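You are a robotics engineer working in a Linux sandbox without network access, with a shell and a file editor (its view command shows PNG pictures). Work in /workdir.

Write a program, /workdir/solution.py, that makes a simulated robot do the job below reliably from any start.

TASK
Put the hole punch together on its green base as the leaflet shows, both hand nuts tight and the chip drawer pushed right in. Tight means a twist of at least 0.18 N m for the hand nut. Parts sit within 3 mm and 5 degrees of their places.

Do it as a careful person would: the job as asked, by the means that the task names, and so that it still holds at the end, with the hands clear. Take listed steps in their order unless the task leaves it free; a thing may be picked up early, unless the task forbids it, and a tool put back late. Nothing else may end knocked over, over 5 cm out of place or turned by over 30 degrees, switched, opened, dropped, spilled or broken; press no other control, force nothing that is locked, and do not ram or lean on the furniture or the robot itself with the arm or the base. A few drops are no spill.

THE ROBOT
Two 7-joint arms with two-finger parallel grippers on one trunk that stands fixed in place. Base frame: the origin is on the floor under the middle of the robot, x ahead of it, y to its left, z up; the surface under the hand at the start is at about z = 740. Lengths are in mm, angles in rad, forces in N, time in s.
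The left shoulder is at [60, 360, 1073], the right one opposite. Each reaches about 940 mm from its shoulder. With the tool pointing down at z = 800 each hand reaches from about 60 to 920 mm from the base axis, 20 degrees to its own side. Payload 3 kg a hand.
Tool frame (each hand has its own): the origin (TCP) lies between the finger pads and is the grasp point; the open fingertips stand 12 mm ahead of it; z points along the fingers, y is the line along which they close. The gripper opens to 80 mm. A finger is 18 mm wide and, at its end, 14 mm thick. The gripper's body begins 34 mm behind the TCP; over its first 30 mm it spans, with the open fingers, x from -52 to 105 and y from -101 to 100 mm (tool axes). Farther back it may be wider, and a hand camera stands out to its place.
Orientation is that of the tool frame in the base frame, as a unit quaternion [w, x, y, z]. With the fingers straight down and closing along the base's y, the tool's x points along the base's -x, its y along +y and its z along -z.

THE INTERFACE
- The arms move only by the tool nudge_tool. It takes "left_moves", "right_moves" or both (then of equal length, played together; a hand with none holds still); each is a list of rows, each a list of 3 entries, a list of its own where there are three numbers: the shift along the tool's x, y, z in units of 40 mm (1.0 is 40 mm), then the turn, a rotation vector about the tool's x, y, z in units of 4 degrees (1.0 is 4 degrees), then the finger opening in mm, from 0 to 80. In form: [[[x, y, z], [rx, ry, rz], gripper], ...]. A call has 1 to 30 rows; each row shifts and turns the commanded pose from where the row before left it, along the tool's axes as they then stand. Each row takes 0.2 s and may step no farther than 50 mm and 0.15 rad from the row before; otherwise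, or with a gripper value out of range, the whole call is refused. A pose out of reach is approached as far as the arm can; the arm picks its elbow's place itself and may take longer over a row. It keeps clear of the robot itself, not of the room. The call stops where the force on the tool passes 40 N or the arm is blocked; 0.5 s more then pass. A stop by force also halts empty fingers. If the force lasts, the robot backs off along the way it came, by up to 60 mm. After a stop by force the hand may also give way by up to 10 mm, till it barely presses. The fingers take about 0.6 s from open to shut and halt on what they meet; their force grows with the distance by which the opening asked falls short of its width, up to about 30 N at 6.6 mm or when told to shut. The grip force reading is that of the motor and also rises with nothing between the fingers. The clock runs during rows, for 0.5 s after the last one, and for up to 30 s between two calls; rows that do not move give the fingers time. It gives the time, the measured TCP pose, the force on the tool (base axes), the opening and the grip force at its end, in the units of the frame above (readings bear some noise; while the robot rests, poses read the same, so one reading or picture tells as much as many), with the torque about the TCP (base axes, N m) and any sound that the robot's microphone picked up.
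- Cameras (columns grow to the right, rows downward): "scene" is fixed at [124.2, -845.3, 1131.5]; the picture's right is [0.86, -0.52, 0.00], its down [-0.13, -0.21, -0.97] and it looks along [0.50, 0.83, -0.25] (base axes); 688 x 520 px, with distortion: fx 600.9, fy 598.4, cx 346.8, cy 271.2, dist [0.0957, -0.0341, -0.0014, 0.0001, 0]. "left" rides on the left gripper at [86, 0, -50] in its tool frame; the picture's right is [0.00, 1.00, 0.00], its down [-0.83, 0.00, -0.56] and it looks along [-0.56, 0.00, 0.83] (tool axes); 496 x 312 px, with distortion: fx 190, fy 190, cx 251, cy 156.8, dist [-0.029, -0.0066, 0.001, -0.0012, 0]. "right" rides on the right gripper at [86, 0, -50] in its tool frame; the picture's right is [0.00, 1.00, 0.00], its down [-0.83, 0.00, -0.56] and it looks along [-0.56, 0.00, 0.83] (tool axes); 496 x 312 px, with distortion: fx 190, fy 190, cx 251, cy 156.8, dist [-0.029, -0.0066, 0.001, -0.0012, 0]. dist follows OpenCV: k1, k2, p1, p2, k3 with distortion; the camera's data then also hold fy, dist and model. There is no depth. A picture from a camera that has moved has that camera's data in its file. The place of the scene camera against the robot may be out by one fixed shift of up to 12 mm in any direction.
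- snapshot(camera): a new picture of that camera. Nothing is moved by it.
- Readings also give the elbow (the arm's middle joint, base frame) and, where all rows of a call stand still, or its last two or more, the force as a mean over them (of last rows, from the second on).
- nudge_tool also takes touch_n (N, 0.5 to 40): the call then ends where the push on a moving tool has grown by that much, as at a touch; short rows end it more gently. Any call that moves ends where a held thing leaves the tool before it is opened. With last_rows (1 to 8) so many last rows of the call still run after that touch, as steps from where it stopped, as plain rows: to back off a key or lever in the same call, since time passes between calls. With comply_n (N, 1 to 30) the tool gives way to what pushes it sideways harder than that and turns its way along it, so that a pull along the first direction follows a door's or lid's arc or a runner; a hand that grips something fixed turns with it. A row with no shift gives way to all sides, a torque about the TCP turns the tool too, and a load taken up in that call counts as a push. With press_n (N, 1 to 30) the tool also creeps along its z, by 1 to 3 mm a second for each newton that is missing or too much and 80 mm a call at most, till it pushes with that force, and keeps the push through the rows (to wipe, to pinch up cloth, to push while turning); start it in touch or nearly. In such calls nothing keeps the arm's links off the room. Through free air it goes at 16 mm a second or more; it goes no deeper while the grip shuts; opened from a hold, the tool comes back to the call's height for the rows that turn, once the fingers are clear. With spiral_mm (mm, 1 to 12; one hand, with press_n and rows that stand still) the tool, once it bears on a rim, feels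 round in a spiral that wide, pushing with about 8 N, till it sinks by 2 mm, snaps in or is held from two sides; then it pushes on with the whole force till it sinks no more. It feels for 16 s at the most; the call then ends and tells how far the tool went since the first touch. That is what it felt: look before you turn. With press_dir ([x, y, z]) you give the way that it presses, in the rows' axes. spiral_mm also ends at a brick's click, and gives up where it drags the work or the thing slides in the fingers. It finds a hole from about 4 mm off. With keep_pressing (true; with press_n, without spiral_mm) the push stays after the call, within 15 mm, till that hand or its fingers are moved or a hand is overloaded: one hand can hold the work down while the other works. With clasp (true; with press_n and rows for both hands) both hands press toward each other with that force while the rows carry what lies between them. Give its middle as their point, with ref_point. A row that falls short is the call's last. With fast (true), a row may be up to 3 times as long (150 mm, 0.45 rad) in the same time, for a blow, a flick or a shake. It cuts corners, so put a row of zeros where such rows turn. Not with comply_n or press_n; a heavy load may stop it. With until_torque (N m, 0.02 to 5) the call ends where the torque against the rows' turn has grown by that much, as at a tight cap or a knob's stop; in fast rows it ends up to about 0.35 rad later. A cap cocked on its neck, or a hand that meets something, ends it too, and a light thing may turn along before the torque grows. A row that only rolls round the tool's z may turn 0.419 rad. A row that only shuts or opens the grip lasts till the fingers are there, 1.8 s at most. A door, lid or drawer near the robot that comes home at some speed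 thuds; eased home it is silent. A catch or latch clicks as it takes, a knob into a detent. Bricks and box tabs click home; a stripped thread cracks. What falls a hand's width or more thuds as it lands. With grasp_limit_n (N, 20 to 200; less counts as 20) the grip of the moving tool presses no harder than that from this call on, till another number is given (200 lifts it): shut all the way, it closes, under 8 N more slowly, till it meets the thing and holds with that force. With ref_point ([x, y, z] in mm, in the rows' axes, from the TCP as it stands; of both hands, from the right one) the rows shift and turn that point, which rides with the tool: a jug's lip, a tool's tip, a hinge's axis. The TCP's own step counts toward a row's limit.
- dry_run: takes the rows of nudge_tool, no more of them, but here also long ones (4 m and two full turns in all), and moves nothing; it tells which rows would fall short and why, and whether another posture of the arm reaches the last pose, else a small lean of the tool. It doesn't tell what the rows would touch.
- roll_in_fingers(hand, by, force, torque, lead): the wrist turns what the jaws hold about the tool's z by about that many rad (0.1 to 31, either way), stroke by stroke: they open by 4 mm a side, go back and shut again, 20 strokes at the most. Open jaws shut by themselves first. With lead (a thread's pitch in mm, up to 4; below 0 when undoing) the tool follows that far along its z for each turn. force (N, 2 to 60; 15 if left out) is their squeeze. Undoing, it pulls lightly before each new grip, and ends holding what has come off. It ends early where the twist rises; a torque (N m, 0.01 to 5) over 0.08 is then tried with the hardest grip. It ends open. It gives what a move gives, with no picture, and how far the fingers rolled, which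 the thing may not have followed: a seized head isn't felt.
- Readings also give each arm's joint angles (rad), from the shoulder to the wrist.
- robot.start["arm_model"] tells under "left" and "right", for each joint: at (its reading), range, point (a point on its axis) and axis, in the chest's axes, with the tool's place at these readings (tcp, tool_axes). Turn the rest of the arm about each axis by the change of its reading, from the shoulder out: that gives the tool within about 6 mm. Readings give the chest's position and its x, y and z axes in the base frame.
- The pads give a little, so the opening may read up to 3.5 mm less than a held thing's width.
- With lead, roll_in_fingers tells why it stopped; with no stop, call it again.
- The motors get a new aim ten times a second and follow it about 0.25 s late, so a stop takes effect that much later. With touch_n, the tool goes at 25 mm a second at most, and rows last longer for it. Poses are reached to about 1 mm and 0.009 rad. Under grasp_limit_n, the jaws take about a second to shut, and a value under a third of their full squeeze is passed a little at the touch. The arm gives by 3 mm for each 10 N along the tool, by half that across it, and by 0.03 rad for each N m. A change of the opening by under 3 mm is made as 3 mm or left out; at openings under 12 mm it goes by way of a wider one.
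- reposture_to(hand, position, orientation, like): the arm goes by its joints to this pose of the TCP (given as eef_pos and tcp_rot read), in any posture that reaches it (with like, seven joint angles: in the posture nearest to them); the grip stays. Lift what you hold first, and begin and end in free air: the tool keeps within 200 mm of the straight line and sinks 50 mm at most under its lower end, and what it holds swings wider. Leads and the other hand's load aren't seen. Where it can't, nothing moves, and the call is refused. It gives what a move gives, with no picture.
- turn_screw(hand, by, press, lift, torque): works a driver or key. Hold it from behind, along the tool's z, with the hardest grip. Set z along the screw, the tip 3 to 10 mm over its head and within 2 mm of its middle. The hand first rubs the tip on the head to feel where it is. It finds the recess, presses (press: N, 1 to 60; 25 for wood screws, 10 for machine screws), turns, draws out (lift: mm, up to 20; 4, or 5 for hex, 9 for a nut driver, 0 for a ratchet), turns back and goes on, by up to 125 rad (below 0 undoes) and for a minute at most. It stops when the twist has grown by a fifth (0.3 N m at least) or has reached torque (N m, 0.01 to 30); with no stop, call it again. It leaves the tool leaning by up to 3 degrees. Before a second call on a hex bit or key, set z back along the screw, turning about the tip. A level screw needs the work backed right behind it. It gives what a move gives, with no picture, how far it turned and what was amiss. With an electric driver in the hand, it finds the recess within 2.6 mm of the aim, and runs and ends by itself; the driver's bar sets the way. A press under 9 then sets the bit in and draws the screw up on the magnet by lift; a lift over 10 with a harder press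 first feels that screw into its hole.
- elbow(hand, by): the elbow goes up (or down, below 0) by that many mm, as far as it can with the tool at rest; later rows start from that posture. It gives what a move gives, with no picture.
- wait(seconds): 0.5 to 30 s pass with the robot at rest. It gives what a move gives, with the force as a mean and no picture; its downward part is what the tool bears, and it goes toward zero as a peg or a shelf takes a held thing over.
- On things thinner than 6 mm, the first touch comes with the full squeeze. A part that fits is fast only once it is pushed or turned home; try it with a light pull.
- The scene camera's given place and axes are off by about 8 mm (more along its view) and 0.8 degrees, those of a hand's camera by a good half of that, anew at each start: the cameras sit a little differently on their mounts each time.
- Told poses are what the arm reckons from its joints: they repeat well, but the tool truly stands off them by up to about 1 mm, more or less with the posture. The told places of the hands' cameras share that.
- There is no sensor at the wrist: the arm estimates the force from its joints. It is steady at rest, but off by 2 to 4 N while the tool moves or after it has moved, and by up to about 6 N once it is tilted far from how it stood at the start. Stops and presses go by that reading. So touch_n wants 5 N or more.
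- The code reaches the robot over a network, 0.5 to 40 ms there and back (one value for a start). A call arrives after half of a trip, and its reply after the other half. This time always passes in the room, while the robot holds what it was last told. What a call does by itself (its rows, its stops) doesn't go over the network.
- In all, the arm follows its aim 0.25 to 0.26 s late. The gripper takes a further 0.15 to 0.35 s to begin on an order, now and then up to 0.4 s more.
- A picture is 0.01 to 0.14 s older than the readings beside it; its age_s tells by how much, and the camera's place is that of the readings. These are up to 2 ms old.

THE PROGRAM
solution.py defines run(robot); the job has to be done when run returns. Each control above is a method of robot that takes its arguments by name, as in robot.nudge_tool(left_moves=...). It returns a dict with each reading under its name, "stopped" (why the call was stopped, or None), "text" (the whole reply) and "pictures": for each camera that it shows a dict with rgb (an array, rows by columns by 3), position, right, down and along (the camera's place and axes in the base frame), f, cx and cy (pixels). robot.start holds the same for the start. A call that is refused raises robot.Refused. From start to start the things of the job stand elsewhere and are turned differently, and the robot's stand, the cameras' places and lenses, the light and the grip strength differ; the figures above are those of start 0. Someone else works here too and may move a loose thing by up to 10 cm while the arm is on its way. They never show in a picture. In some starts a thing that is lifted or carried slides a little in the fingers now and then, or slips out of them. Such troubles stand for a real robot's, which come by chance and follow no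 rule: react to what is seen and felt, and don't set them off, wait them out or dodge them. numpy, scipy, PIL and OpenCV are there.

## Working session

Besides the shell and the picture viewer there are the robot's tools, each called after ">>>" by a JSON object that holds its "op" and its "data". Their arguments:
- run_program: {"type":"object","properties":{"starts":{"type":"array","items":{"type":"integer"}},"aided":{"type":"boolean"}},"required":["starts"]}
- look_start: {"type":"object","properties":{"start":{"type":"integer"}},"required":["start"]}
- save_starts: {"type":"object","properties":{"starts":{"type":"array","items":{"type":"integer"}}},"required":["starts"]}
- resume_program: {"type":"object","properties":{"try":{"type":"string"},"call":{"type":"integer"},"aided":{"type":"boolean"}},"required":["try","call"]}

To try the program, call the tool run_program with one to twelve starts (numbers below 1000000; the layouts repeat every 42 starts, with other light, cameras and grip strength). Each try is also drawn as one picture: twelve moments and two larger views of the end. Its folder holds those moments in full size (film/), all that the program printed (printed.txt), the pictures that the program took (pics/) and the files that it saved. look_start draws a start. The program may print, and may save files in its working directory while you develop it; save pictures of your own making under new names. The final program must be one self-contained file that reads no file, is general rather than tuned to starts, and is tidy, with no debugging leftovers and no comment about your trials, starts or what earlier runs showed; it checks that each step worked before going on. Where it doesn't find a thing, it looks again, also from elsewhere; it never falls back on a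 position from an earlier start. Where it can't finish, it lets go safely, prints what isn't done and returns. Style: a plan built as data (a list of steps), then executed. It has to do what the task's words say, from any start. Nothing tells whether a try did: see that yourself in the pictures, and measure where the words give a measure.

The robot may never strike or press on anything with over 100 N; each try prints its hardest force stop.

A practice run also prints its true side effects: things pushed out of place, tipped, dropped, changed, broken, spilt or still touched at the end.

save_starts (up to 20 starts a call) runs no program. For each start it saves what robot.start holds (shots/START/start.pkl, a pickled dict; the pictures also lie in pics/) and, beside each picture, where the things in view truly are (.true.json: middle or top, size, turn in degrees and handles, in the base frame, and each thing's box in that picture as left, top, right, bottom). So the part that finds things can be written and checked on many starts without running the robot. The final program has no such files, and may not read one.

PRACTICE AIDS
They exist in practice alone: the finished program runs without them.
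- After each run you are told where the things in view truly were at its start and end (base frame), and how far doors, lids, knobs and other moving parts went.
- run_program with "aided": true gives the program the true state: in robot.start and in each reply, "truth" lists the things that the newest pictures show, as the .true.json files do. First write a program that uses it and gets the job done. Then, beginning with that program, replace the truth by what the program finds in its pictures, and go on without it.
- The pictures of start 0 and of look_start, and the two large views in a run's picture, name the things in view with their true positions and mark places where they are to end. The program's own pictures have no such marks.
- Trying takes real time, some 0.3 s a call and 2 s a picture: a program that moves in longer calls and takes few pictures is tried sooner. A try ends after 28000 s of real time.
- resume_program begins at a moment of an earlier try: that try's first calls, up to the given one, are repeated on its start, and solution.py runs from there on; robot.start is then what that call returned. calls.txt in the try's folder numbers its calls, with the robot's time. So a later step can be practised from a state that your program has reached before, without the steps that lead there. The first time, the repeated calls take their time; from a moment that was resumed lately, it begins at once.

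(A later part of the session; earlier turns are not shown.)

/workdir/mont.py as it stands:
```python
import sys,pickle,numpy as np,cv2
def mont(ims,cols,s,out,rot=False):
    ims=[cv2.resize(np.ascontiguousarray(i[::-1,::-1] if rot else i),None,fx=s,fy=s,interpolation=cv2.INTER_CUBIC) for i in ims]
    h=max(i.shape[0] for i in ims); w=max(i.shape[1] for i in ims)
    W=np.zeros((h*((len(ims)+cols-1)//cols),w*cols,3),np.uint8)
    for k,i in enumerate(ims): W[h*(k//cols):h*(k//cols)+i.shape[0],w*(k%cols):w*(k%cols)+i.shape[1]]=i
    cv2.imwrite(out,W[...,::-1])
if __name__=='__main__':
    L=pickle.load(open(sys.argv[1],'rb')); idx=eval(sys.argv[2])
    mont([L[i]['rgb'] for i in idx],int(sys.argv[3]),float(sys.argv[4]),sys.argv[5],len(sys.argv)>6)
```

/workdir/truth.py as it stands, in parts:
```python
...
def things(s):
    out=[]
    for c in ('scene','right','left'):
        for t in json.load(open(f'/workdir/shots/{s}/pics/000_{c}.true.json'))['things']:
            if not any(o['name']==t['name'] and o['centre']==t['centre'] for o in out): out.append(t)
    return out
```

```bash
cd /workdir; head -32 runs/014*/printed.txt | cut -c1-130; python3 mont.py runs/014_start0/log.pkl '[2,3,10,12,14,15,16,17,19]' 3 1.1 v/d.png
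```

```text
  fine 5 [-0.61  0.32  0.06] [ 0.17 -0.11 -0.22]
  step [  0   0 -25] -> [500.7, -85.4, 765.9] F [1.3, -0.3, 0.8] T [0.12, 0.18, 0.06] w 26.0 0.1 None []
  step [0 0 0] -> [500.8, -85.4, 765.9] F [1.6, -0.3, 0.8] T [0.12, 0.21, 0.06] w 10.9 30.0 None []
  step [ 0  0 20] -> [500.8, -85.8, 786.2] F [0.5, -1.0, 0.9] T [0.2, -0.06, -0.04] w 10.9 29.7 None []
  fine 5 [-0.62 -0.23 -0.83] [0.41 0.02 0.2 ]
  step [ 0.   0.  -2.5] -> [669.7, 51.3, 825.1] F [0.0, -0.4, 1.3] T [0.13, -0.07, 0.02] w 10.9 30.1 None []
  step [ 0.   0.  -2.5] -> [669.7, 51.0, 822.1] F [0.9, -0.7, 0.3] T [0.04, 0.11, -0.01] w 10.9 30.3 None []
  step [ 0.   0.  -2.5] -> [669.7, 51.3, 819.9] F [0.9, -0.5, 0.8] T [0.05, 0.08, 0.12] w 10.9 29.6 None []
  step [ 0.   0.  -2.5] -> [669.6, 51.1, 818.8] F [0.2, -1.3, 2.9] T [0.2, 0.11, 0.12] w 10.9 29.7 None []
  step [ 0.   0.  -2.5] -> [669.8, 51.3, 818.8] F [0.5, -1.0, 1.2] T [0.22, -0.01, 0.18] w 10.9 30.4 stopped in row 1 (right hand)
  step [0 0 0] -> [669.4, 50.4, 818.7] F [0.1, -0.3, 0.9] T [0.02, -0.03, 0.12] w 18.1 0.0 None []
  TRUE return spring [670.0, 51.0, 806.0] 124.0 0 [793.0, 819.0]
right to [ 544. -119.  890.] err [1.2 1.6 0.6] [0.   0.23 0.34] F [0.3, -0.3, 1.0] w 26.0 t 422.4 real 1.0 None []
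  fine 3 [0.24 0.04 0.37] [-0.13 -0.05  0.17]
  step [  0   0 -25] -> [543.6, -120.1, 765.5] F [1.0, -0.8, 1.1] T [0.08, 0.09, 0.09] w 26.0 0.0 None []
  step [0 0 0] -> [543.6, -120.1, 765.5] F [1.2, -0.8, 1.2] T [0.08, 0.11, 0.09] w 10.5 29.9 None []
  step [ 0  0 20] -> [543.5, -119.9, 785.7] F [0.8, -1.4, 0.8] T [0.09, 0.13, -0.03] w 10.5 30.5 None []
  fine 5 [-0.12  0.12  0.54] [-0.04 -0.09  0.18]
  step [ 0.   0.  -2.5] -> [670.0, 82.9, 824.8] F [0.1, -1.9, 1.0] T [0.22, 0.0, 0.13] w 10.5 29.7 None []
  step [ 0.   0.  -2.5] -> [669.8, 82.8, 822.2] F [1.1, -1.5, 1.2] T [0.2, 0.05, 0.23] w 10.5 29.8 None []
  step [ 0.   0.  -2.5] -> [670.0, 82.8, 820.1] F [1.1, -1.7, 1.2] T [0.12, -0.02, 0.09] w 10.5 30.0 None []
  step [ 0.   0.  -2.5] -> [669.9, 83.0, 818.2] F [0.7, -2.4, 2.8] T [0.1, 0.02, 0.16] w 10.5 29.9 None []
  step [ 0.   0.  -2.5] -> [669.8, 83.0, 818.2] F [0.7, -1.9, 1.2] T [0.04, 0.03, 0.13] w 10.5 30.0 stopped in row 1 (right hand):
  step [0 0 0] -> [669.8, 83.0, 818.2] F [0.8, -1.8, 1.0] T [0.03, 0.03, 0.14] w 17.6 0.1 None []
  TRUE return spring [670.0, 51.0, 806.0] 124.0 0 [793.0, 819.0]
  TRUE return spring [670.0, 84.0, 806.0] 23.0 0 [793.0, 819.0]
  fine 5 [-0.24 -0.11  0.18] [-0.06 -0.18  0.12]
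  step [  0   0 -25] -> [492.7, 3.1, 752.8] F [1.8, 0.2, 0.7] T [0.05, 0.19, 0.09] w 27.5 0.0 None []
  step [0 0 0] -> [492.7, 3.1, 752.8] F [1.2, -0.2, 0.8] T [0.06, 0.12, 0.07] w 12.6 29.8 None []
  step [ 0  0 20] -> [493.1, 2.1, 772.3] F [1.1, -0.1, -1.8] T [-0.03, 0.13, -0.1] w 12.6 30.3 None []
  TRUE punch pin [509.0, -3.0, 883.0] -115.0 84 [872.0, 894.0]
]Traceback (most recent call last):
  File "/workdir/mont.py", line 10, in <module>
    mont([L[i]['rgb'] for i in idx],int(sys.argv[3]),float(sys.argv[4]),sys.argv[5],len(sys.argv)>6)
          ~^^^
IndexError: list index out of range
```

View /workdir/v/d.png

```text
The path /workdir/v/d.png does not exist. Please provide a valid path.
```

```bash
cd /workdir && ls && cat xlib.py && cat e9.py && cat truth.py && cat mont.py
```

```text
ba.py
ba0.pkl
ba1.pkl
ba2.py
crop.py
e1.py
e2.py
e3.py
e4.py
e5.py
e6.py
e7.py
e8.py
e9.py
mont.py
orth.py
pics
runs
shots
solution.py
start0
t.py
t2.py
truth.py
v
xlib.py
import numpy as np, pickle, time
from scipy.spatial.transform import Rotation as Ro
np.set_printoptions(precision=2,suppress=True,linewidth=200)
def qR(q): return Ro.from_quat([q[1],q[2],q[3],q[0]]).as_matrix()
DOWN=np.diag([-1.,1,-1])
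def Rz(d): return Ro.from_euler('z',d,degrees=True).as_matrix()
def Ry(d): return Ro.from_euler('y',d,degrees=True).as_matrix()
def Rx(d): return Ro.from_euler('x',d,degrees=True).as_matrix()
class X:
    def __init__(s,robot):
        s.r=robot; s.last=robot.start; s.n=0; s.log=[]; s.g={'left':80,'right':80}
    def pose(s,h): return np.array(s.last[h+'_eef_pos']),qR(s.last[h+'_tcp_rot'])
    def rows(s,h,p,R,g,mm=45,rad=.14):
        p0,R0=s.pose(h); w=Ro.from_matrix(R0.T@R).as_rotvec()
        n=int(max(1,np.ceil(np.linalg.norm(p-p0)/mm),np.ceil(np.linalg.norm(w)/rad)))
        out=[];Rc=R0
        for i in range(n):
            out.append([list(Rc.T@(p-p0)/n/40),list(np.degrees(w/n)/4),g]); Rc=Rc@Ro.from_rotvec(w/n).as_matrix()
        return out
    def move(s,h,p,R=None,g=None,mm=45,rad=.14,still=0,**k):
        p=np.array(p,float)
        if R is None: R=s.pose(h)[1]
        if g is not None: s.g[h]=g
        rows=s.rows(h,p,R,s.g[h],mm,rad)+[[[0,0,0],[0,0,0],s.g[h]]]*still
        t=time.time()
        for i in range(0,len(rows),30):
            s.last=s.r.nudge_tool(**{h+'_moves':rows[i:i+30]},**k)
            if s.last['stopped']: break
        q,Q=s.pose(h)
        if np.linalg.norm(q-p)>2 or s.last["stopped"]: print(h,"to",p,"err",q-p,np.degrees(Ro.from_matrix(Q@R.T).as_rotvec()),'F',s.last[h+'_wrist_force'],'w',s.last[h+'_width'],'t',s.last['time'],'real %.1f'%(time.time()-t),s.last['stopped'],list(s.last.get('pictures',{})))
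        return s.last
    def snap(s,c,name=''):
        r=s.r.snapshot(camera=c)
        p=dict(r['pictures'][c]); p['cam']=c; p['name']=name
        p['read']={k:v for k,v in {**s.last,**r}.items() if k not in('pictures','text')}
        s.log.append(p); pickle.dump(s.log,open('log.pkl','wb')); return r
    def look(s,h,target,dist,yaw=0,tilt=0,name=''):
        R=Rz(yaw)@Ry(-tilt)@DOWN
        c=np.array(target)-dist*(R@np.array([-.563,0,.826]))
        s.move(h,c-R@np.array([86,0,-50]),R,still=1); s.snap(h,name)
CAMR=np.array([[0,-.8264,-.5631],[1,0,0],[0,-.5631,.8264]])
def cpose(x,h):
    p=x.r.snapshot(camera=h)['pictures'][h]; C=np.c_[p['right'],p['down'],p['along']]
    R=C@CAMR.T; u,_,v=np.linalg.svd(R); R=u@v
    return p['position']-R@[86,0,-50],R
def step(x,h,d,w=(0,0,0),n=1,still=0,g=None,**k):
    if g is not None: x.g[h]=g
    R=x.pose(h)[1]
    x.last=x.r.nudge_tool(**{h+'_moves':[[list(R.T@d/40/n),list(R.T@np.array(w)/4/n),x.g[h]]]*n+[[[0,0,0],[0,0,0],x.g[h]]]*still},**k)
    l=x.last; print('  step',np.array(d),'->',l[h+'_eef_pos'],'F',l[h+'_wrist_force'],'T',l[h+'_ft_torque'],'w',l[h+'_width'],l[h+'_grip_force'],str(l['stopped'])[:30],extra(l))
    return l
def extra(l): return [s for s in l['text'].split('\n') if not s.startswith(('left','right','chest','time','stop'))]
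def fine(x,h,p,R,tol=.25):
    for i in range(6):
        q,Q=cpose(x,h); e=p-q; w=np.degrees(Ro.from_matrix(R@Q.T).as_rotvec())
        if np.linalg.norm(e[:2])<tol and abs(e[2])<.8 and abs(w).max()<.2: break
        up=np.array([0,0,4.]); g=x.g[h]
        x.last=x.r.nudge_tool(**{h+'_moves':[[list(Q.T@(e+up)/40),list(Q.T@w/4),g],[list(Q.T@-up/40),[0,0,0],g],[[0,0,0],[0,0,0],g]]})
    print('  fine',i,e,w)
def grip(x,h,g,**k): return step(x,h,[0,0,0],g=g,**k)
def tr(x,c,*names,zmin=770):
    for t in x.snap(c)['truth']:
        if t["name"].startswith(names) and t["centre"][2]>zmin: print('  TRUE',t['name'],t['centre'],t['yaw'],t['tilt'],t['foot_top_z'])
def pick(x,h,p,R,op,hover=880):
    p=np.array(p,float)
    x.move(h,[*x.pose(h)[0][:2],hover]); x.move(h,[*p[:2],hover],R,g=op); x.move(h,p+[0,0,25],R,still=1); fine(x,h,p+[0,0,25],R,.4); x.snap(h)
    step(x,h,[0,0,-25],n=3,touch_n=8); grip(x,h,0); x.snap(h); step(x,h,[0,0,20],n=2); x.move(h,[*p[:2],hover],R,still=2); x.snap(h)
def run(robot):
    x=X(robot); h='right'; x.g[h]=38
    for p,q in (([501,-85,766],[670,51.6]),([544,-119,766],[670,83.6])):
        pick(x,h,p,DOWN,26,890); R=DOWN
        x.move(h,q+[890],R); x.move(h,q+[828],R,still=1); fine(x,h,np.array(q+[828]),R); x.snap(h)
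        for i in range(6):
            if step(x,h,[0,0,-2.5],touch_n=5)['stopped']: break
        grip(x,h,18); x.move(h,q+[890],R); tr(x,h,'return')
    pick(x,h,[492.7,3.7,752.8],Rz(-24)@DOWN,28,890); tr(x,'scene','punch')
    R=Ry(-84)@Rz(180)@DOWN; q=Ro.from_matrix(R).as_quat()
    x.move(h,[560,0,950])
    x.last=robot.reposture_to(hand=h,position=[600,50,950],orientation=[q[3],*q[:3]]); print(x.last['text'][300:])
    x.move(h,[664.2,51.6,900],R);x.move(h,[664.2,51.6,870],R,still=1); fine(x,h,np.array([664.2,51.6,870]),R);tr(x,h,'punch'); x.snap('scene')
    for i in range(10):
        if step(x,h,[0,0,-3],touch_n=5)['stopped']: break
    tr(x,h,'punch','return')
    grip(x,h,20); tr(x,h,'punch','return'); x.move(h,[620,51,880]); x.snap(h)
import json,glob,numpy as np
def things(s):
    out=[]
    for c in ('scene','right','left'):
        for t in json.load(open(f'/workdir/shots/{s}/pics/000_{c}.true.json'))['things']:
            if not any(o['name']==t['name'] and o['centre']==t['centre'] for o in out): out.append(t)
    return out
import sys,pickle,numpy as np,cv2
def mont(ims,cols,s,out,rot=False):
    ims=[cv2.resize(np.ascontiguousarray(i[::-1,::-1] if rot else i),None,fx=s,fy=s,interpolation=cv2.INTER_CUBIC) for i in ims]
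    h=max(i.shape[0] for i in ims); w=max(i.shape[1] for i in ims)
    W=np.zeros((h*((len(ims)+cols-1)//cols),w*cols,3),np.uint8)
    for k,i in enumerate(ims): W[h*(k//cols):h*(k//cols)+i.shape[0],w*(k%cols):w*(k%cols)+i.shape[1]]=i
    cv2.imwrite(out,W[...,::-1])
if __name__=='__main__':
    L=pickle.load(open(sys.argv[1],'rb')); idx=eval(sys.argv[2])
    mont([L[i]['rgb'] for i in idx],int(sys.argv[3]),float(sys.argv[4]),sys.argv[5],len(sys.argv)>6)
```

```bash
cd /workdir && ls runs && tail -30 runs/014_start0/calls.txt && cat runs/014_start0/printed.txt | tail -40 && ls runs/014_start0
```

```text
004_start5
005_start0
006_start0
007_start0
008_start0
009_start0
010_start0
011_start0
012_start0
013_start0
014_start0
471 471.4 s nudge_tool
472 471.4 s snapshot
473 472.5 s nudge_tool
474 472.5 s snapshot
475 473.6 s nudge_tool
476 473.6 s snapshot
477 474.8 s nudge_tool
478 474.8 s snapshot
479 475.9 s nudge_tool
480 475.9 s snapshot
481 477.0 s nudge_tool
482 477.0 s snapshot
483 478.1 s nudge_tool
484 478.1 s snapshot
485 478.1 s snapshot
486 478.9 s nudge_tool
487 479.6 s nudge_tool
488 480.3 s nudge_tool
489 481.0 s nudge_tool
490 481.7 s nudge_tool
491 482.4 s nudge_tool
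492 483.1 s nudge_tool
493 483.8 s nudge_tool
494 484.5 s nudge_tool
495 485.2 s nudge_tool
496 485.2 s snapshot
497 486.6 s nudge_tool
498 486.6 s snapshot
499 487.6 s nudge_tool
500 487.6 s snapshot
  step [ 0.   0.  -2.5] -> [669.8, 83.0, 818.2] F [0.7, -1.9, 1.2] T [0.04, 0.03, 0.13] w 10.5 30.0 stopped in row 1 (right hand): []
  step [0 0 0] -> [669.8, 83.0, 818.2] F [0.8, -1.8, 1.0] T [0.03, 0.03, 0.14] w 17.6 0.1 None []
  TRUE return spring [670.0, 51.0, 806.0] 124.0 0 [793.0, 819.0]
  TRUE return spring [670.0, 84.0, 806.0] 23.0 0 [793.0, 819.0]
  fine 5 [-0.24 -0.11  0.18] [-0.06 -0.18  0.12]
  step [  0   0 -25] -> [492.7, 3.1, 752.8] F [1.8, 0.2, 0.7] T [0.05, 0.19, 0.09] w 27.5 0.0 None []
  step [0 0 0] -> [492.7, 3.1, 752.8] F [1.2, -0.2, 0.8] T [0.06, 0.12, 0.07] w 12.6 29.8 None []
  step [ 0  0 20] -> [493.1, 2.1, 772.3] F [1.1, -0.1, -1.8] T [-0.03, 0.13, -0.1] w 12.6 30.3 None []
  TRUE punch pin [509.0, -3.0, 883.0] -115.0 84 [872.0, 894.0]
]
right_eef_pos: [599.8, 49.7, 950.4]
right_tcp_rot: [0.003, 0.744, -0.001, 0.668]
right_wrist_force: [0.2, -2.3, -1.0]
right_ft_torque: [-0.23, -0.32, 0.01]
right_width: 12.6
right_grip_force: 29.6
right_joint angles: [1.466, 0.602, -0.709, 2.032, -2.005, 0.815, -0.354]
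right_elbow: [136.9, -135.8, 1297.9]
chest position: [-0.0, 0.0, 1073.2]
chest axes: [[1.0, 0.0, 0.0], [0.0, 1.0, 0.0], [0.0, 0.0, 1.0]]
stops so far: 1, the hardest at 40 N
  fine 5 [ 0.29 -0.12  0.77] [ 0.05 -0.02  0.27]
  TRUE punch pin [670.0, 52.0, 851.0] 76.0 1 [827.0, 876.0]
  step [ 0  0 -3] -> [664.3, 51.2, 867.7] F [0.3, -1.2, 0.4] T [-0.13, -0.02, 0.01] w 12.6 29.8 None []
  step [ 0  0 -3] -> [664.1, 51.2, 864.5] F [0.8, -0.9, 0.8] T [-0.21, -0.2, 0.12] w 12.6 29.8 None []
  step [ 0  0 -3] -> [664.3, 51.0, 861.5] F [0.8, -0.9, 0.8] T [-0.09, -0.01, 0.01] w 12.6 30.6 None []
  step [ 0  0 -3] -> [664.5, 51.0, 857.9] F [1.0, -0.8, 0.7] T [-0.28, -0.04, 0.2] w 12.6 30.0 None []
  step [ 0  0 -3] -> [663.8, 50.3, 855.5] F [0.8, -0.5, 1.2] T [-0.08, 0.16, 0.02] w 12.6 30.5 None []
  step [ 0  0 -3] -> [664.0, 50.3, 852.6] F [0.6, -1.1, 1.3] T [-0.11, 0.03, 0.16] w 12.6 30.2 None []
  step [ 0  0 -3] -> [663.9, 50.4, 849.4] F [0.7, -1.1, 1.0] T [-0.12, 0.07, 0.22] w 12.6 30.1 None []
  step [ 0  0 -3] -> [664.1, 50.1, 845.8] F [0.5, -1.2, 0.9] T [-0.15, 0.17, 0.25] w 12.6 29.9 None []
  step [ 0  0 -3] -> [663.9, 50.5, 842.9] F [-0.1, -1.2, 0.8] T [-0.24, -0.04, 0.23] w 12.6 29.9 None []
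  step [ 0  0 -3] -> [663.9, 50.6, 840.0] F [-0.1, -1.7, 1.4] T [-0.24, 0.09, 0.36] w 12.6 29.7 None []
  TRUE return spring [670.0, 51.0, 806.0] 124.0 0 [793.0, 819.0]
  TRUE punch pin [670.0, 51.0, 821.0] 76.0 1 [796.0, 845.0]
  TRUE return spring [670.0, 84.0, 806.0] 23.0 0 [793.0, 819.0]
  step [0 0 0] -> [663.9, 50.5, 840.1] F [-0.3, -1.5, 1.6] T [-0.25, 0.09, 0.35] w 19.7 0.1 None []
  TRUE return spring [670.0, 53.0, 806.0] 124.0 0 [793.0, 819.0]
  TRUE punch pin [671.0, 52.0, 804.0] 79.0 0 [779.0, 828.0]
  TRUE return spring [670.0, 84.0, 806.0] 23.0 0 [793.0, 819.0]
calls.txt
film
film.png
log.pkl
pics
printed.txt
solution.py
```

View /workdir/start0/pics/000_scene.png

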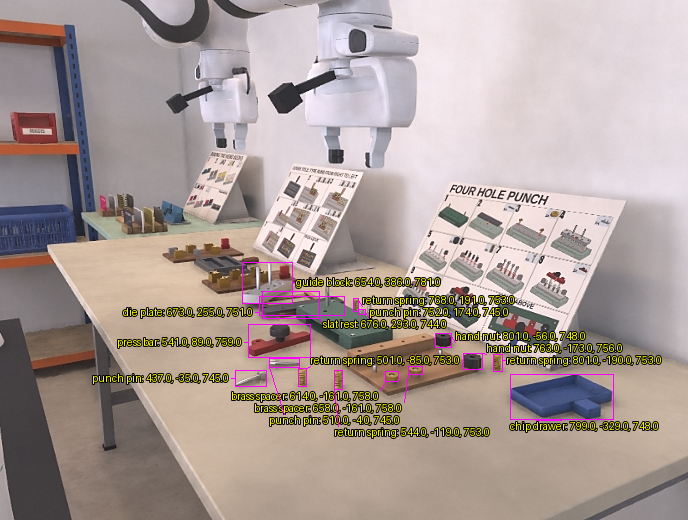

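View /workdir/runs/014_start0/film.png

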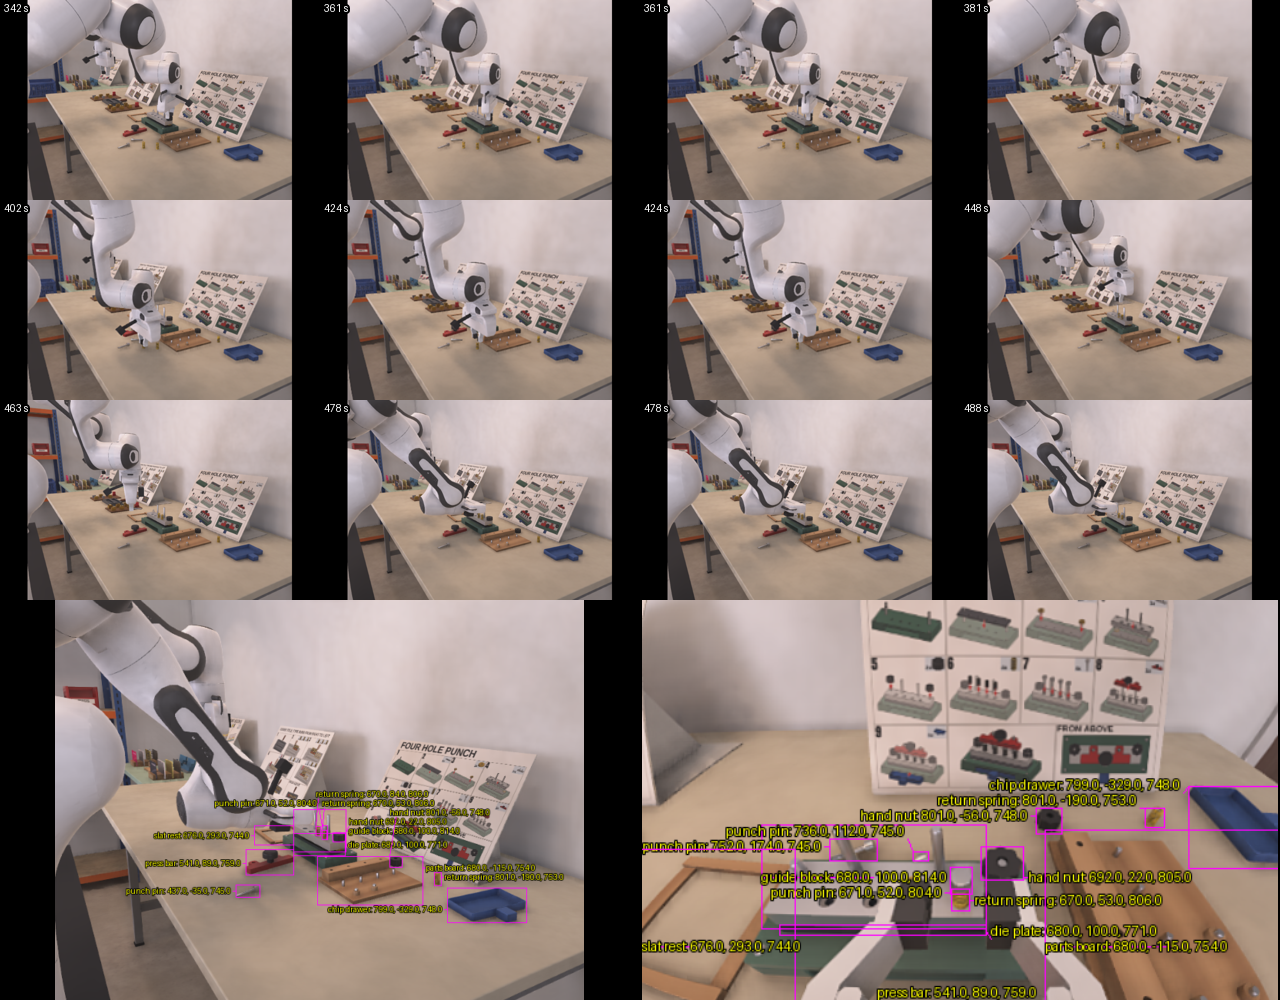

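```bash
cd /workdir && python3 -c "
from truth import *
for t in things(0): print(t)
"; cat ba.py orth.py
```

```text
{'name': 'die plate', 'centre': [673.0, 255.0, 751.0], 'size': [180.0, 44.0, 6.0], 'yaw': -4.0, 'tilt': 0, 'foot_top_z': [748.0, 754.0], 'box': [259, 296, 344, 315]}
{'name': 'guide block', 'centre': [654.0, 386.0, 781.0], 'size': [180.0, 44.0, 70.0], 'yaw': 42.0, 'tilt': 4, 'foot_top_z': [740.0, 822.0], 'box': [242, 262, 292, 303]}
{'name': 'brass spacer', 'centre': [614.0, -161.0, 758.0], 'size': [20.0, 20.0, 5.0], 'yaw': -90.0, 'tilt': 0, 'foot_top_z': [756.0, 761.0], 'box': [385, 371, 398, 381]}
{'name': 'brass spacer', 'centre': [658.0, -161.0, 758.0], 'size': [20.0, 20.0, 5.0], 'yaw': -90.0, 'tilt': 0, 'foot_top_z': [756.0, 761.0], 'box': [408, 366, 422, 374]}
{'name': 'return spring', 'centre': [501.0, -85.0, 753.0], 'size': [12.0, 12.0, 26.0], 'yaw': 124.0, 'tilt': 0, 'foot_top_z': [740.0, 766.0], 'box': [298, 368, 306, 386]}
{'name': 'punch pin', 'centre': [510.0, -4.0, 745.0], 'size': [14.0, 14.0, 49.0], 'yaw': -114.0, 'tilt': 84, 'foot_top_z': [734.0, 756.0], 'box': [269, 358, 299, 367]}
{'name': 'return spring', 'centre': [801.0, -190.0, 753.0], 'size': [12.0, 12.0, 26.0], 'yaw': 37.0, 'tilt': 0, 'foot_top_z': [740.0, 766.0], 'box': [493, 354, 502, 371]}
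{'name': 'punch pin', 'centre': [752.0, 174.0, 745.0], 'size': [14.0, 14.0, 49.0], 'yaw': 28.0, 'tilt': 84, 'foot_top_z': [733.0, 758.0], 'box': [358, 309, 365, 314]}
{'name': 'return spring', 'centre': [768.0, 191.0, 753.0], 'size': [12.0, 12.0, 26.0], 'yaw': 27.0, 'tilt': 0, 'foot_top_z': [740.0, 766.0], 'box': [353, 298, 358, 311]}
{'name': 'punch pin', 'centre': [437.0, -35.0, 745.0], 'size': [14.0, 14.0, 49.0], 'yaw': 93.0, 'tilt': 84, 'foot_top_z': [736.0, 755.0], 'box': [235, 370, 266, 386]}
{'name': 'return spring', 'centre': [544.0, -119.0, 753.0], 'size': [12.0, 12.0, 26.0], 'yaw': 23.0, 'tilt': 0, 'foot_top_z': [740.0, 766.0], 'box': [334, 370, 342, 389]}
{'name': 'press bar', 'centre': [541.0, 89.0, 759.0], 'size': [124.0, 49.0, 38.0], 'yaw': 10.0, 'tilt': 0, 'foot_top_z': [740.0, 778.0], 'box': [248, 324, 310, 357]}
{'name': 'chip drawer', 'centre': [799.0, -329.0, 748.0], 'size': [128.0, 94.0, 16.0], 'yaw': -6.0, 'tilt': 0, 'foot_top_z': [740.0, 756.0], 'box': [510, 374, 613, 419]}
{'name': 'hand nut', 'centre': [763.0, -173.0, 756.0], 'size': [30.0, 29.0, 16.0], 'yaw': -101.0, 'tilt': 0, 'foot_top_z': [748.0, 764.0], 'box': [463, 353, 482, 369]}
{'name': 'hand nut', 'centre': [801.0, -56.0, 748.0], 'size': [30.0, 29.0, 16.0], 'yaw': -105.0, 'tilt': 0, 'foot_top_z': [740.0, 756.0], 'box': [435, 333, 451, 347]}
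{'name': 'slat rest', 'centre': [676.0, 293.0, 744.0], 'size': [122.0, 136.0, 8.0], 'yaw': -4.0, 'tilt': 0, 'foot_top_z': [740.0, 748.0], 'box': [262, 291, 319, 318]}
import pickle,numpy as np,cv2
from xlib import *
from scipy.optimize import least_squares
L=pickle.load(open('runs/005_start0/log.pkl','rb'))
K0=np.array([190,190,251,156.8,-0.029,-0.0066,0.001,-0.0012])
def cam(p,e):
    C=np.c_[p['right'],p['down'],p['along']]; u,_,v=np.linalg.svd(C); C=u@v
    return p['position']+C@e[:3], C@Ro.from_rotvec(e[3:6]).as_matrix()
def proj(p,e,K,P):
    c,C=cam(p,e); q=(np.atleast_2d(P)-c)@C; x=q[:,0]/q[:,2]; y=q[:,1]/q[:,2]; r=x*x+y*y
    k=1+K[4]*r+K[5]*r*r
    return np.c_[K[0]*(x*k+2*K[6]*x*y+K[7]*(r+2*x*x))+K[2],K[1]*(y*k+K[6]*(r+2*y*y)+2*K[7]*x*y)+K[3]],q[:,2],r
def ray(p,e,K,uv):
    c,C=cam(p,e); n=cv2.undistortPoints(np.array([[uv]],float),np.array([[K[0],0,K[2]],[0,K[1],K[3]],[0,0,1]]),K[4:8])[0,0]
    return c,C@np.r_[n,1]
def back(p,e,K,uv,z):
    c,d=ray(p,e,K,uv); return c+d*(z-c[2])/d[2]
def blob(p,uv,r,sign):
    g=p['rgb'].astype(np.float32).mean(2); 
    for it in range(4):
        n=int(r*2+2); x0,y0=int(round(uv[0])),int(round(uv[1]))
        if x0<n or y0<n or x0>=496-n or y0>=312-n: return None
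        w=g[y0-n:y0+n+1,x0-n:x0+n+1]*sign; yy,xx=np.mgrid[y0-n:y0+n+1,x0-n:x0+n+1]; d=np.hypot(xx-uv[0],yy-uv[1])
        ring=w[(d>r*1.5+.5)&(d<r*2+2)]; bg=np.median(ring); pk=w[d<r*1.5+1].max()
        if pk-bg<12: return None
        m=np.clip((w-bg)/(pk-bg)-.25,0,.35)*(d<r*1.5+1); uv=np.array([(m*xx).sum(),(m*yy).sum()])/m.sum()
    if np.percentile(ring,90)-np.percentile(ring,10)>.5*(pk-bg): return None
    return uv
if __name__=='__main__':
  pts=[((515,292),768,3.5,-1),((572,292),768,3.5,-1),((628,292),768,3.5,-1),((683,292),768,3.5,-1),((421,245),769,4,1),((778,246),769,4,1),((429,369),769,4,1),((757,367),769,4,1),((288,189),768,3,-1),((298,271),768,3,-1),((308,345),768,3,-1),((317,413),768,3,-1),((845,213),754,3,-1),((831,266),754,3,-1),((817,317),754,3,-1),((804,364),754,3,-1),((891,163),754,4,-1),((822,406),754,4,-1)]
  E={'right':np.zeros(6),'left':np.zeros(6)}; K=K0.copy()
  P=np.array([back(L[2],E['right'],K,np.array(u)/2-.25,z) for u,z,_,_ in pts])
  views=[i for i,p in enumerate(L) if p['cam']=='right' and i<22]
  def solve(obs,freeK):
    def un(x): return {'right':x[:6],'left':x[6:12]},(K0+x[12:20] if freeK else K0),x[20:].reshape(-1,3)
    def f(x):
        e,k,Q=un(x); r=[]
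        for i in set(o[0] for o in obs):
            o=[o for o in obs if o[0]==i]; r.append((proj(L[i],e[L[i]['cam']],k,Q[[a[1] for a in o]])[0]-[a[2] for a in o]).ravel())
        return np.r_[np.concatenate(r),x[:20]*1e-3]
    s=least_squares(f,np.r_[E['right'],E['left'],np.zeros(8),P.ravel()],loss='soft_l1',f_scale=.4,x_scale='jac'); r=s.fun[:-20]
    print(len(obs),'rms',np.sqrt(np.mean(r**2)),'med',np.median(abs(r))); return un(s.x)
  for it in range(7):
    if it==3:
        o=[(22,j,np.array(u)/1.35) for j,u in ((0,(74,207)),(1,(113,207)),(2,(154,207)),(3,(196,207)),(5,(263,170)),(7,(268,267)),(16,(365,104)),(17,(350,300)))]
        s=least_squares(lambda e:np.r_[(proj(L[22],e,K,P[[a[1] for a in o]])[0]-[a[2] for a in o]).ravel(),e[:3]*.1,e[3:]*50],np.zeros(6)); E['left']=s.x
        views+=[22,23,24,25]
    obs=[]
    for i in views:
        uv,z,rr=proj(L[i],E[L[i]['cam']],K,P)
        for j in range(len(P)):
            if z[j]<0 or rr[j]>2.5: continue
            b=blob(L[i],uv[j],pts[j][2]*190/z[j]*(1.6 if it==0 else 1),pts[j][3])
            if b is not None and np.linalg.norm(b-uv[j])<(8 if it in(0,1,3,4) else 2): obs.append((i,j,b))
    E,K,P=solve(obs,False)
    print(E['right']*[1,1,1,57.3,57.3,57.3],E['left']*[1,1,1,57.3,57.3,57.3])
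  print(P); pickle.dump((E,K,P),open('ba0.pkl','wb'))
  for i in views:
    o=[o for o in obs if o[0]==i]
    if o: r=proj(L[i],E[L[i]['cam']],K,P[[a[1] for a in o]])[0]-[a[2] for a in o]; print(i,len(o),np.median(r,0),r.std(0))
  E,K,P=solve(obs,True); np.set_printoptions(precision=4); print(E,K); np.set_printoptions(precision=2);print(P[:8])
from ba import *
E,K,P=pickle.load(open('ba1.pkl','rb'))
def orth(i,c,yaw,w,h,s=5,grid=10,R=None):
    u,v=np.meshgrid(np.arange(-w*s/2,w*s/2)/s,-np.arange(-h*s/2,h*s/2)/s)
    R=Rz(yaw) if R is None else R
    Q=np.array(c)+np.c_[u.ravel(),v.ravel(),0*u.ravel()]@R.T
    uv=proj(L[i],E[L[i]['cam']],K,Q)[0].astype(np.float32).reshape(*u.shape,2)
    im=cv2.remap(L[i]['rgb'],uv[...,0],uv[...,1],cv2.INTER_CUBIC)
    im=(255*(im/255.)**.7).astype(np.uint8)
    H,W=u.shape
    for a in range(-300,301,grid):
        for b in range(-300,301,grid):
            cv2.circle(im,(int(W/2+a*s),int(H/2-b*s)),2 if a%50==0 and b%50==0 else 1,(0,255,255) if a and b else (255,0,255),-1)
    return im
def stack(ims,out):
    w=max(i.shape[1] for i in ims); cv2.imwrite(out,np.vstack([np.pad(i,((0,4),(0,w-i.shape[1]),(0,0))) for i in ims])[...,::-1])
def tri(*o):
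    A=np.zeros((3,3));b=np.zeros(3)
    for i,uv in o:
        c,d=ray(L[i],E[L[i]['cam']],K,uv); d/=np.linalg.norm(d); M=np.eye(3)-np.outer(d,d); A+=M;b+=M@c
    return np.linalg.solve(A,b)
```

```bash
cd /workdir && python3 -c "
import pickle
for r in (8,9,10,11,12,13,14):
    try:
        L=pickle.load(open(f'runs/{r:03d}_start0/log.pkl','rb')); print(r,len(L),[p['cam'][0] for p in L])
    except Exception as e: print(r,e)
"; cat e8.py; cat e7.py | head -40; python3 mont.py runs/014_start0/log.pkl 'list(range(12))' 3 1 v/a.png
```

```text
8 16 ['l', 'l', 'l', 'l', 's', 'l', 's', 'r', 'r', 'r', 'r', 'r', 'r', 'r', 'r', 'r']
9 14 ['r', 'l', 'l', 'l', 'l', 'l', 'l', 'l', 'l', 's', 'l', 's', 'l', 's']
10 10 ['s', 'r', 'r', 'r', 'r', 'r', 'r', 'r', 'r', 'r']
11 6 ['s', 'r', 'r', 'r', 'r', 'r']
12 7 ['r', 'r', 'r', 'r', 'r', 'r', 'r']
13 4 ['r', 'r', 'r', 'r']
14 19 ['r', 'r', 'r', 'r', 'r', 'r', 'r', 'r', 'r', 'r', 'r', 'r', 'r', 's', 'r', 's', 'r', 'r', 'r']
def run(robot):
    x=X(robot); h='right'; x.g[h]=0
    def call(rows,**k):
        x.last=l=x.r.nudge_tool(**{h+'_moves':rows},**k); R=x.pose(h)[1]
        return '%s yaw %.1f F%s Tz %.2f w%.1f %s'%(l[h+'_eef_pos'],np.degrees(np.arctan2(-R[1,0],-R[0,0])),l[h+'_wrist_force'],l[h+'_ft_torque'][2],l[h+'_width'],str(l['stopped'])[:120]+str(extra(l)))
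    grip(x,h,38); step(x,h,[0,0,-6]); grip(x,h,0)
    for k in range(2):
        for i in range(10):
            print(call([[[0,0,0],[0,0,1],0]]*2+[[[0,0,0],[0,0,0],0]]*2))
            if abs(x.last[h+'_ft_torque'][2])>.6: break
        else:
            tr(x,h,'hand nut');grip(x,h,38);call([[[0,0,0],[0,0,-90/16],38]]*4);grip(x,h,0); continue
        break
    tr(x,h,'hand nut')
    print(call([[[0,0,0],[0,0,0],38]])); print(call([[[0,0,0],[0,0,-1],38]]*5));grip(x,h,0)
    print(call([[[0,0,0],[0,0,.5],0]]*10,until_torque=.3));tr(x,h,'hand nut')
    grip(x,h,38); x.move(h,[692,21,890])
def strokes(x,h,n,first=90):
    def call(rows,**k):
        x.last=l=x.r.nudge_tool(**{h+'_moves':rows},**k); R=x.pose(h)[1]
        return '%s yaw %.1f F%s Tz %.2f w%.1f %s'%(l[h+'_eef_pos'],np.degrees(np.arctan2(-R[1,0],-R[0,0])),l[h+'_wrist_force'],l[h+'_ft_torque'][2],l[h+'_width'],str(l['stopped'])[:90]+str(extra(l)))
    for i in range(n):
        a=first if i==0 else 90
        s=call([[[0,0,a/360*1.25/40/12],[0,0,a/48],0]]*12,until_torque=.3); print(i,s)
        if x.last['stopped']: break
        call([[[0,0,0],[0,0,0],38]]); call([[[0,0,0],[0,0,-90/16],38]]*4); call([[[0,0,0],[0,0,0],0]])
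        if i%4==0: tr(x,h,'hand nut','guide')
    for i in range(5): print(call([[[0,0,0],[0,0,.5],0]]+[[[0,0,0],[0,0,0],0]]*2))
    tr(x,h,'hand nut','guide')
def run(robot):
    x=X(robot); h='right'; x.g[h]=0
    strokes(x,h,24,75)
```

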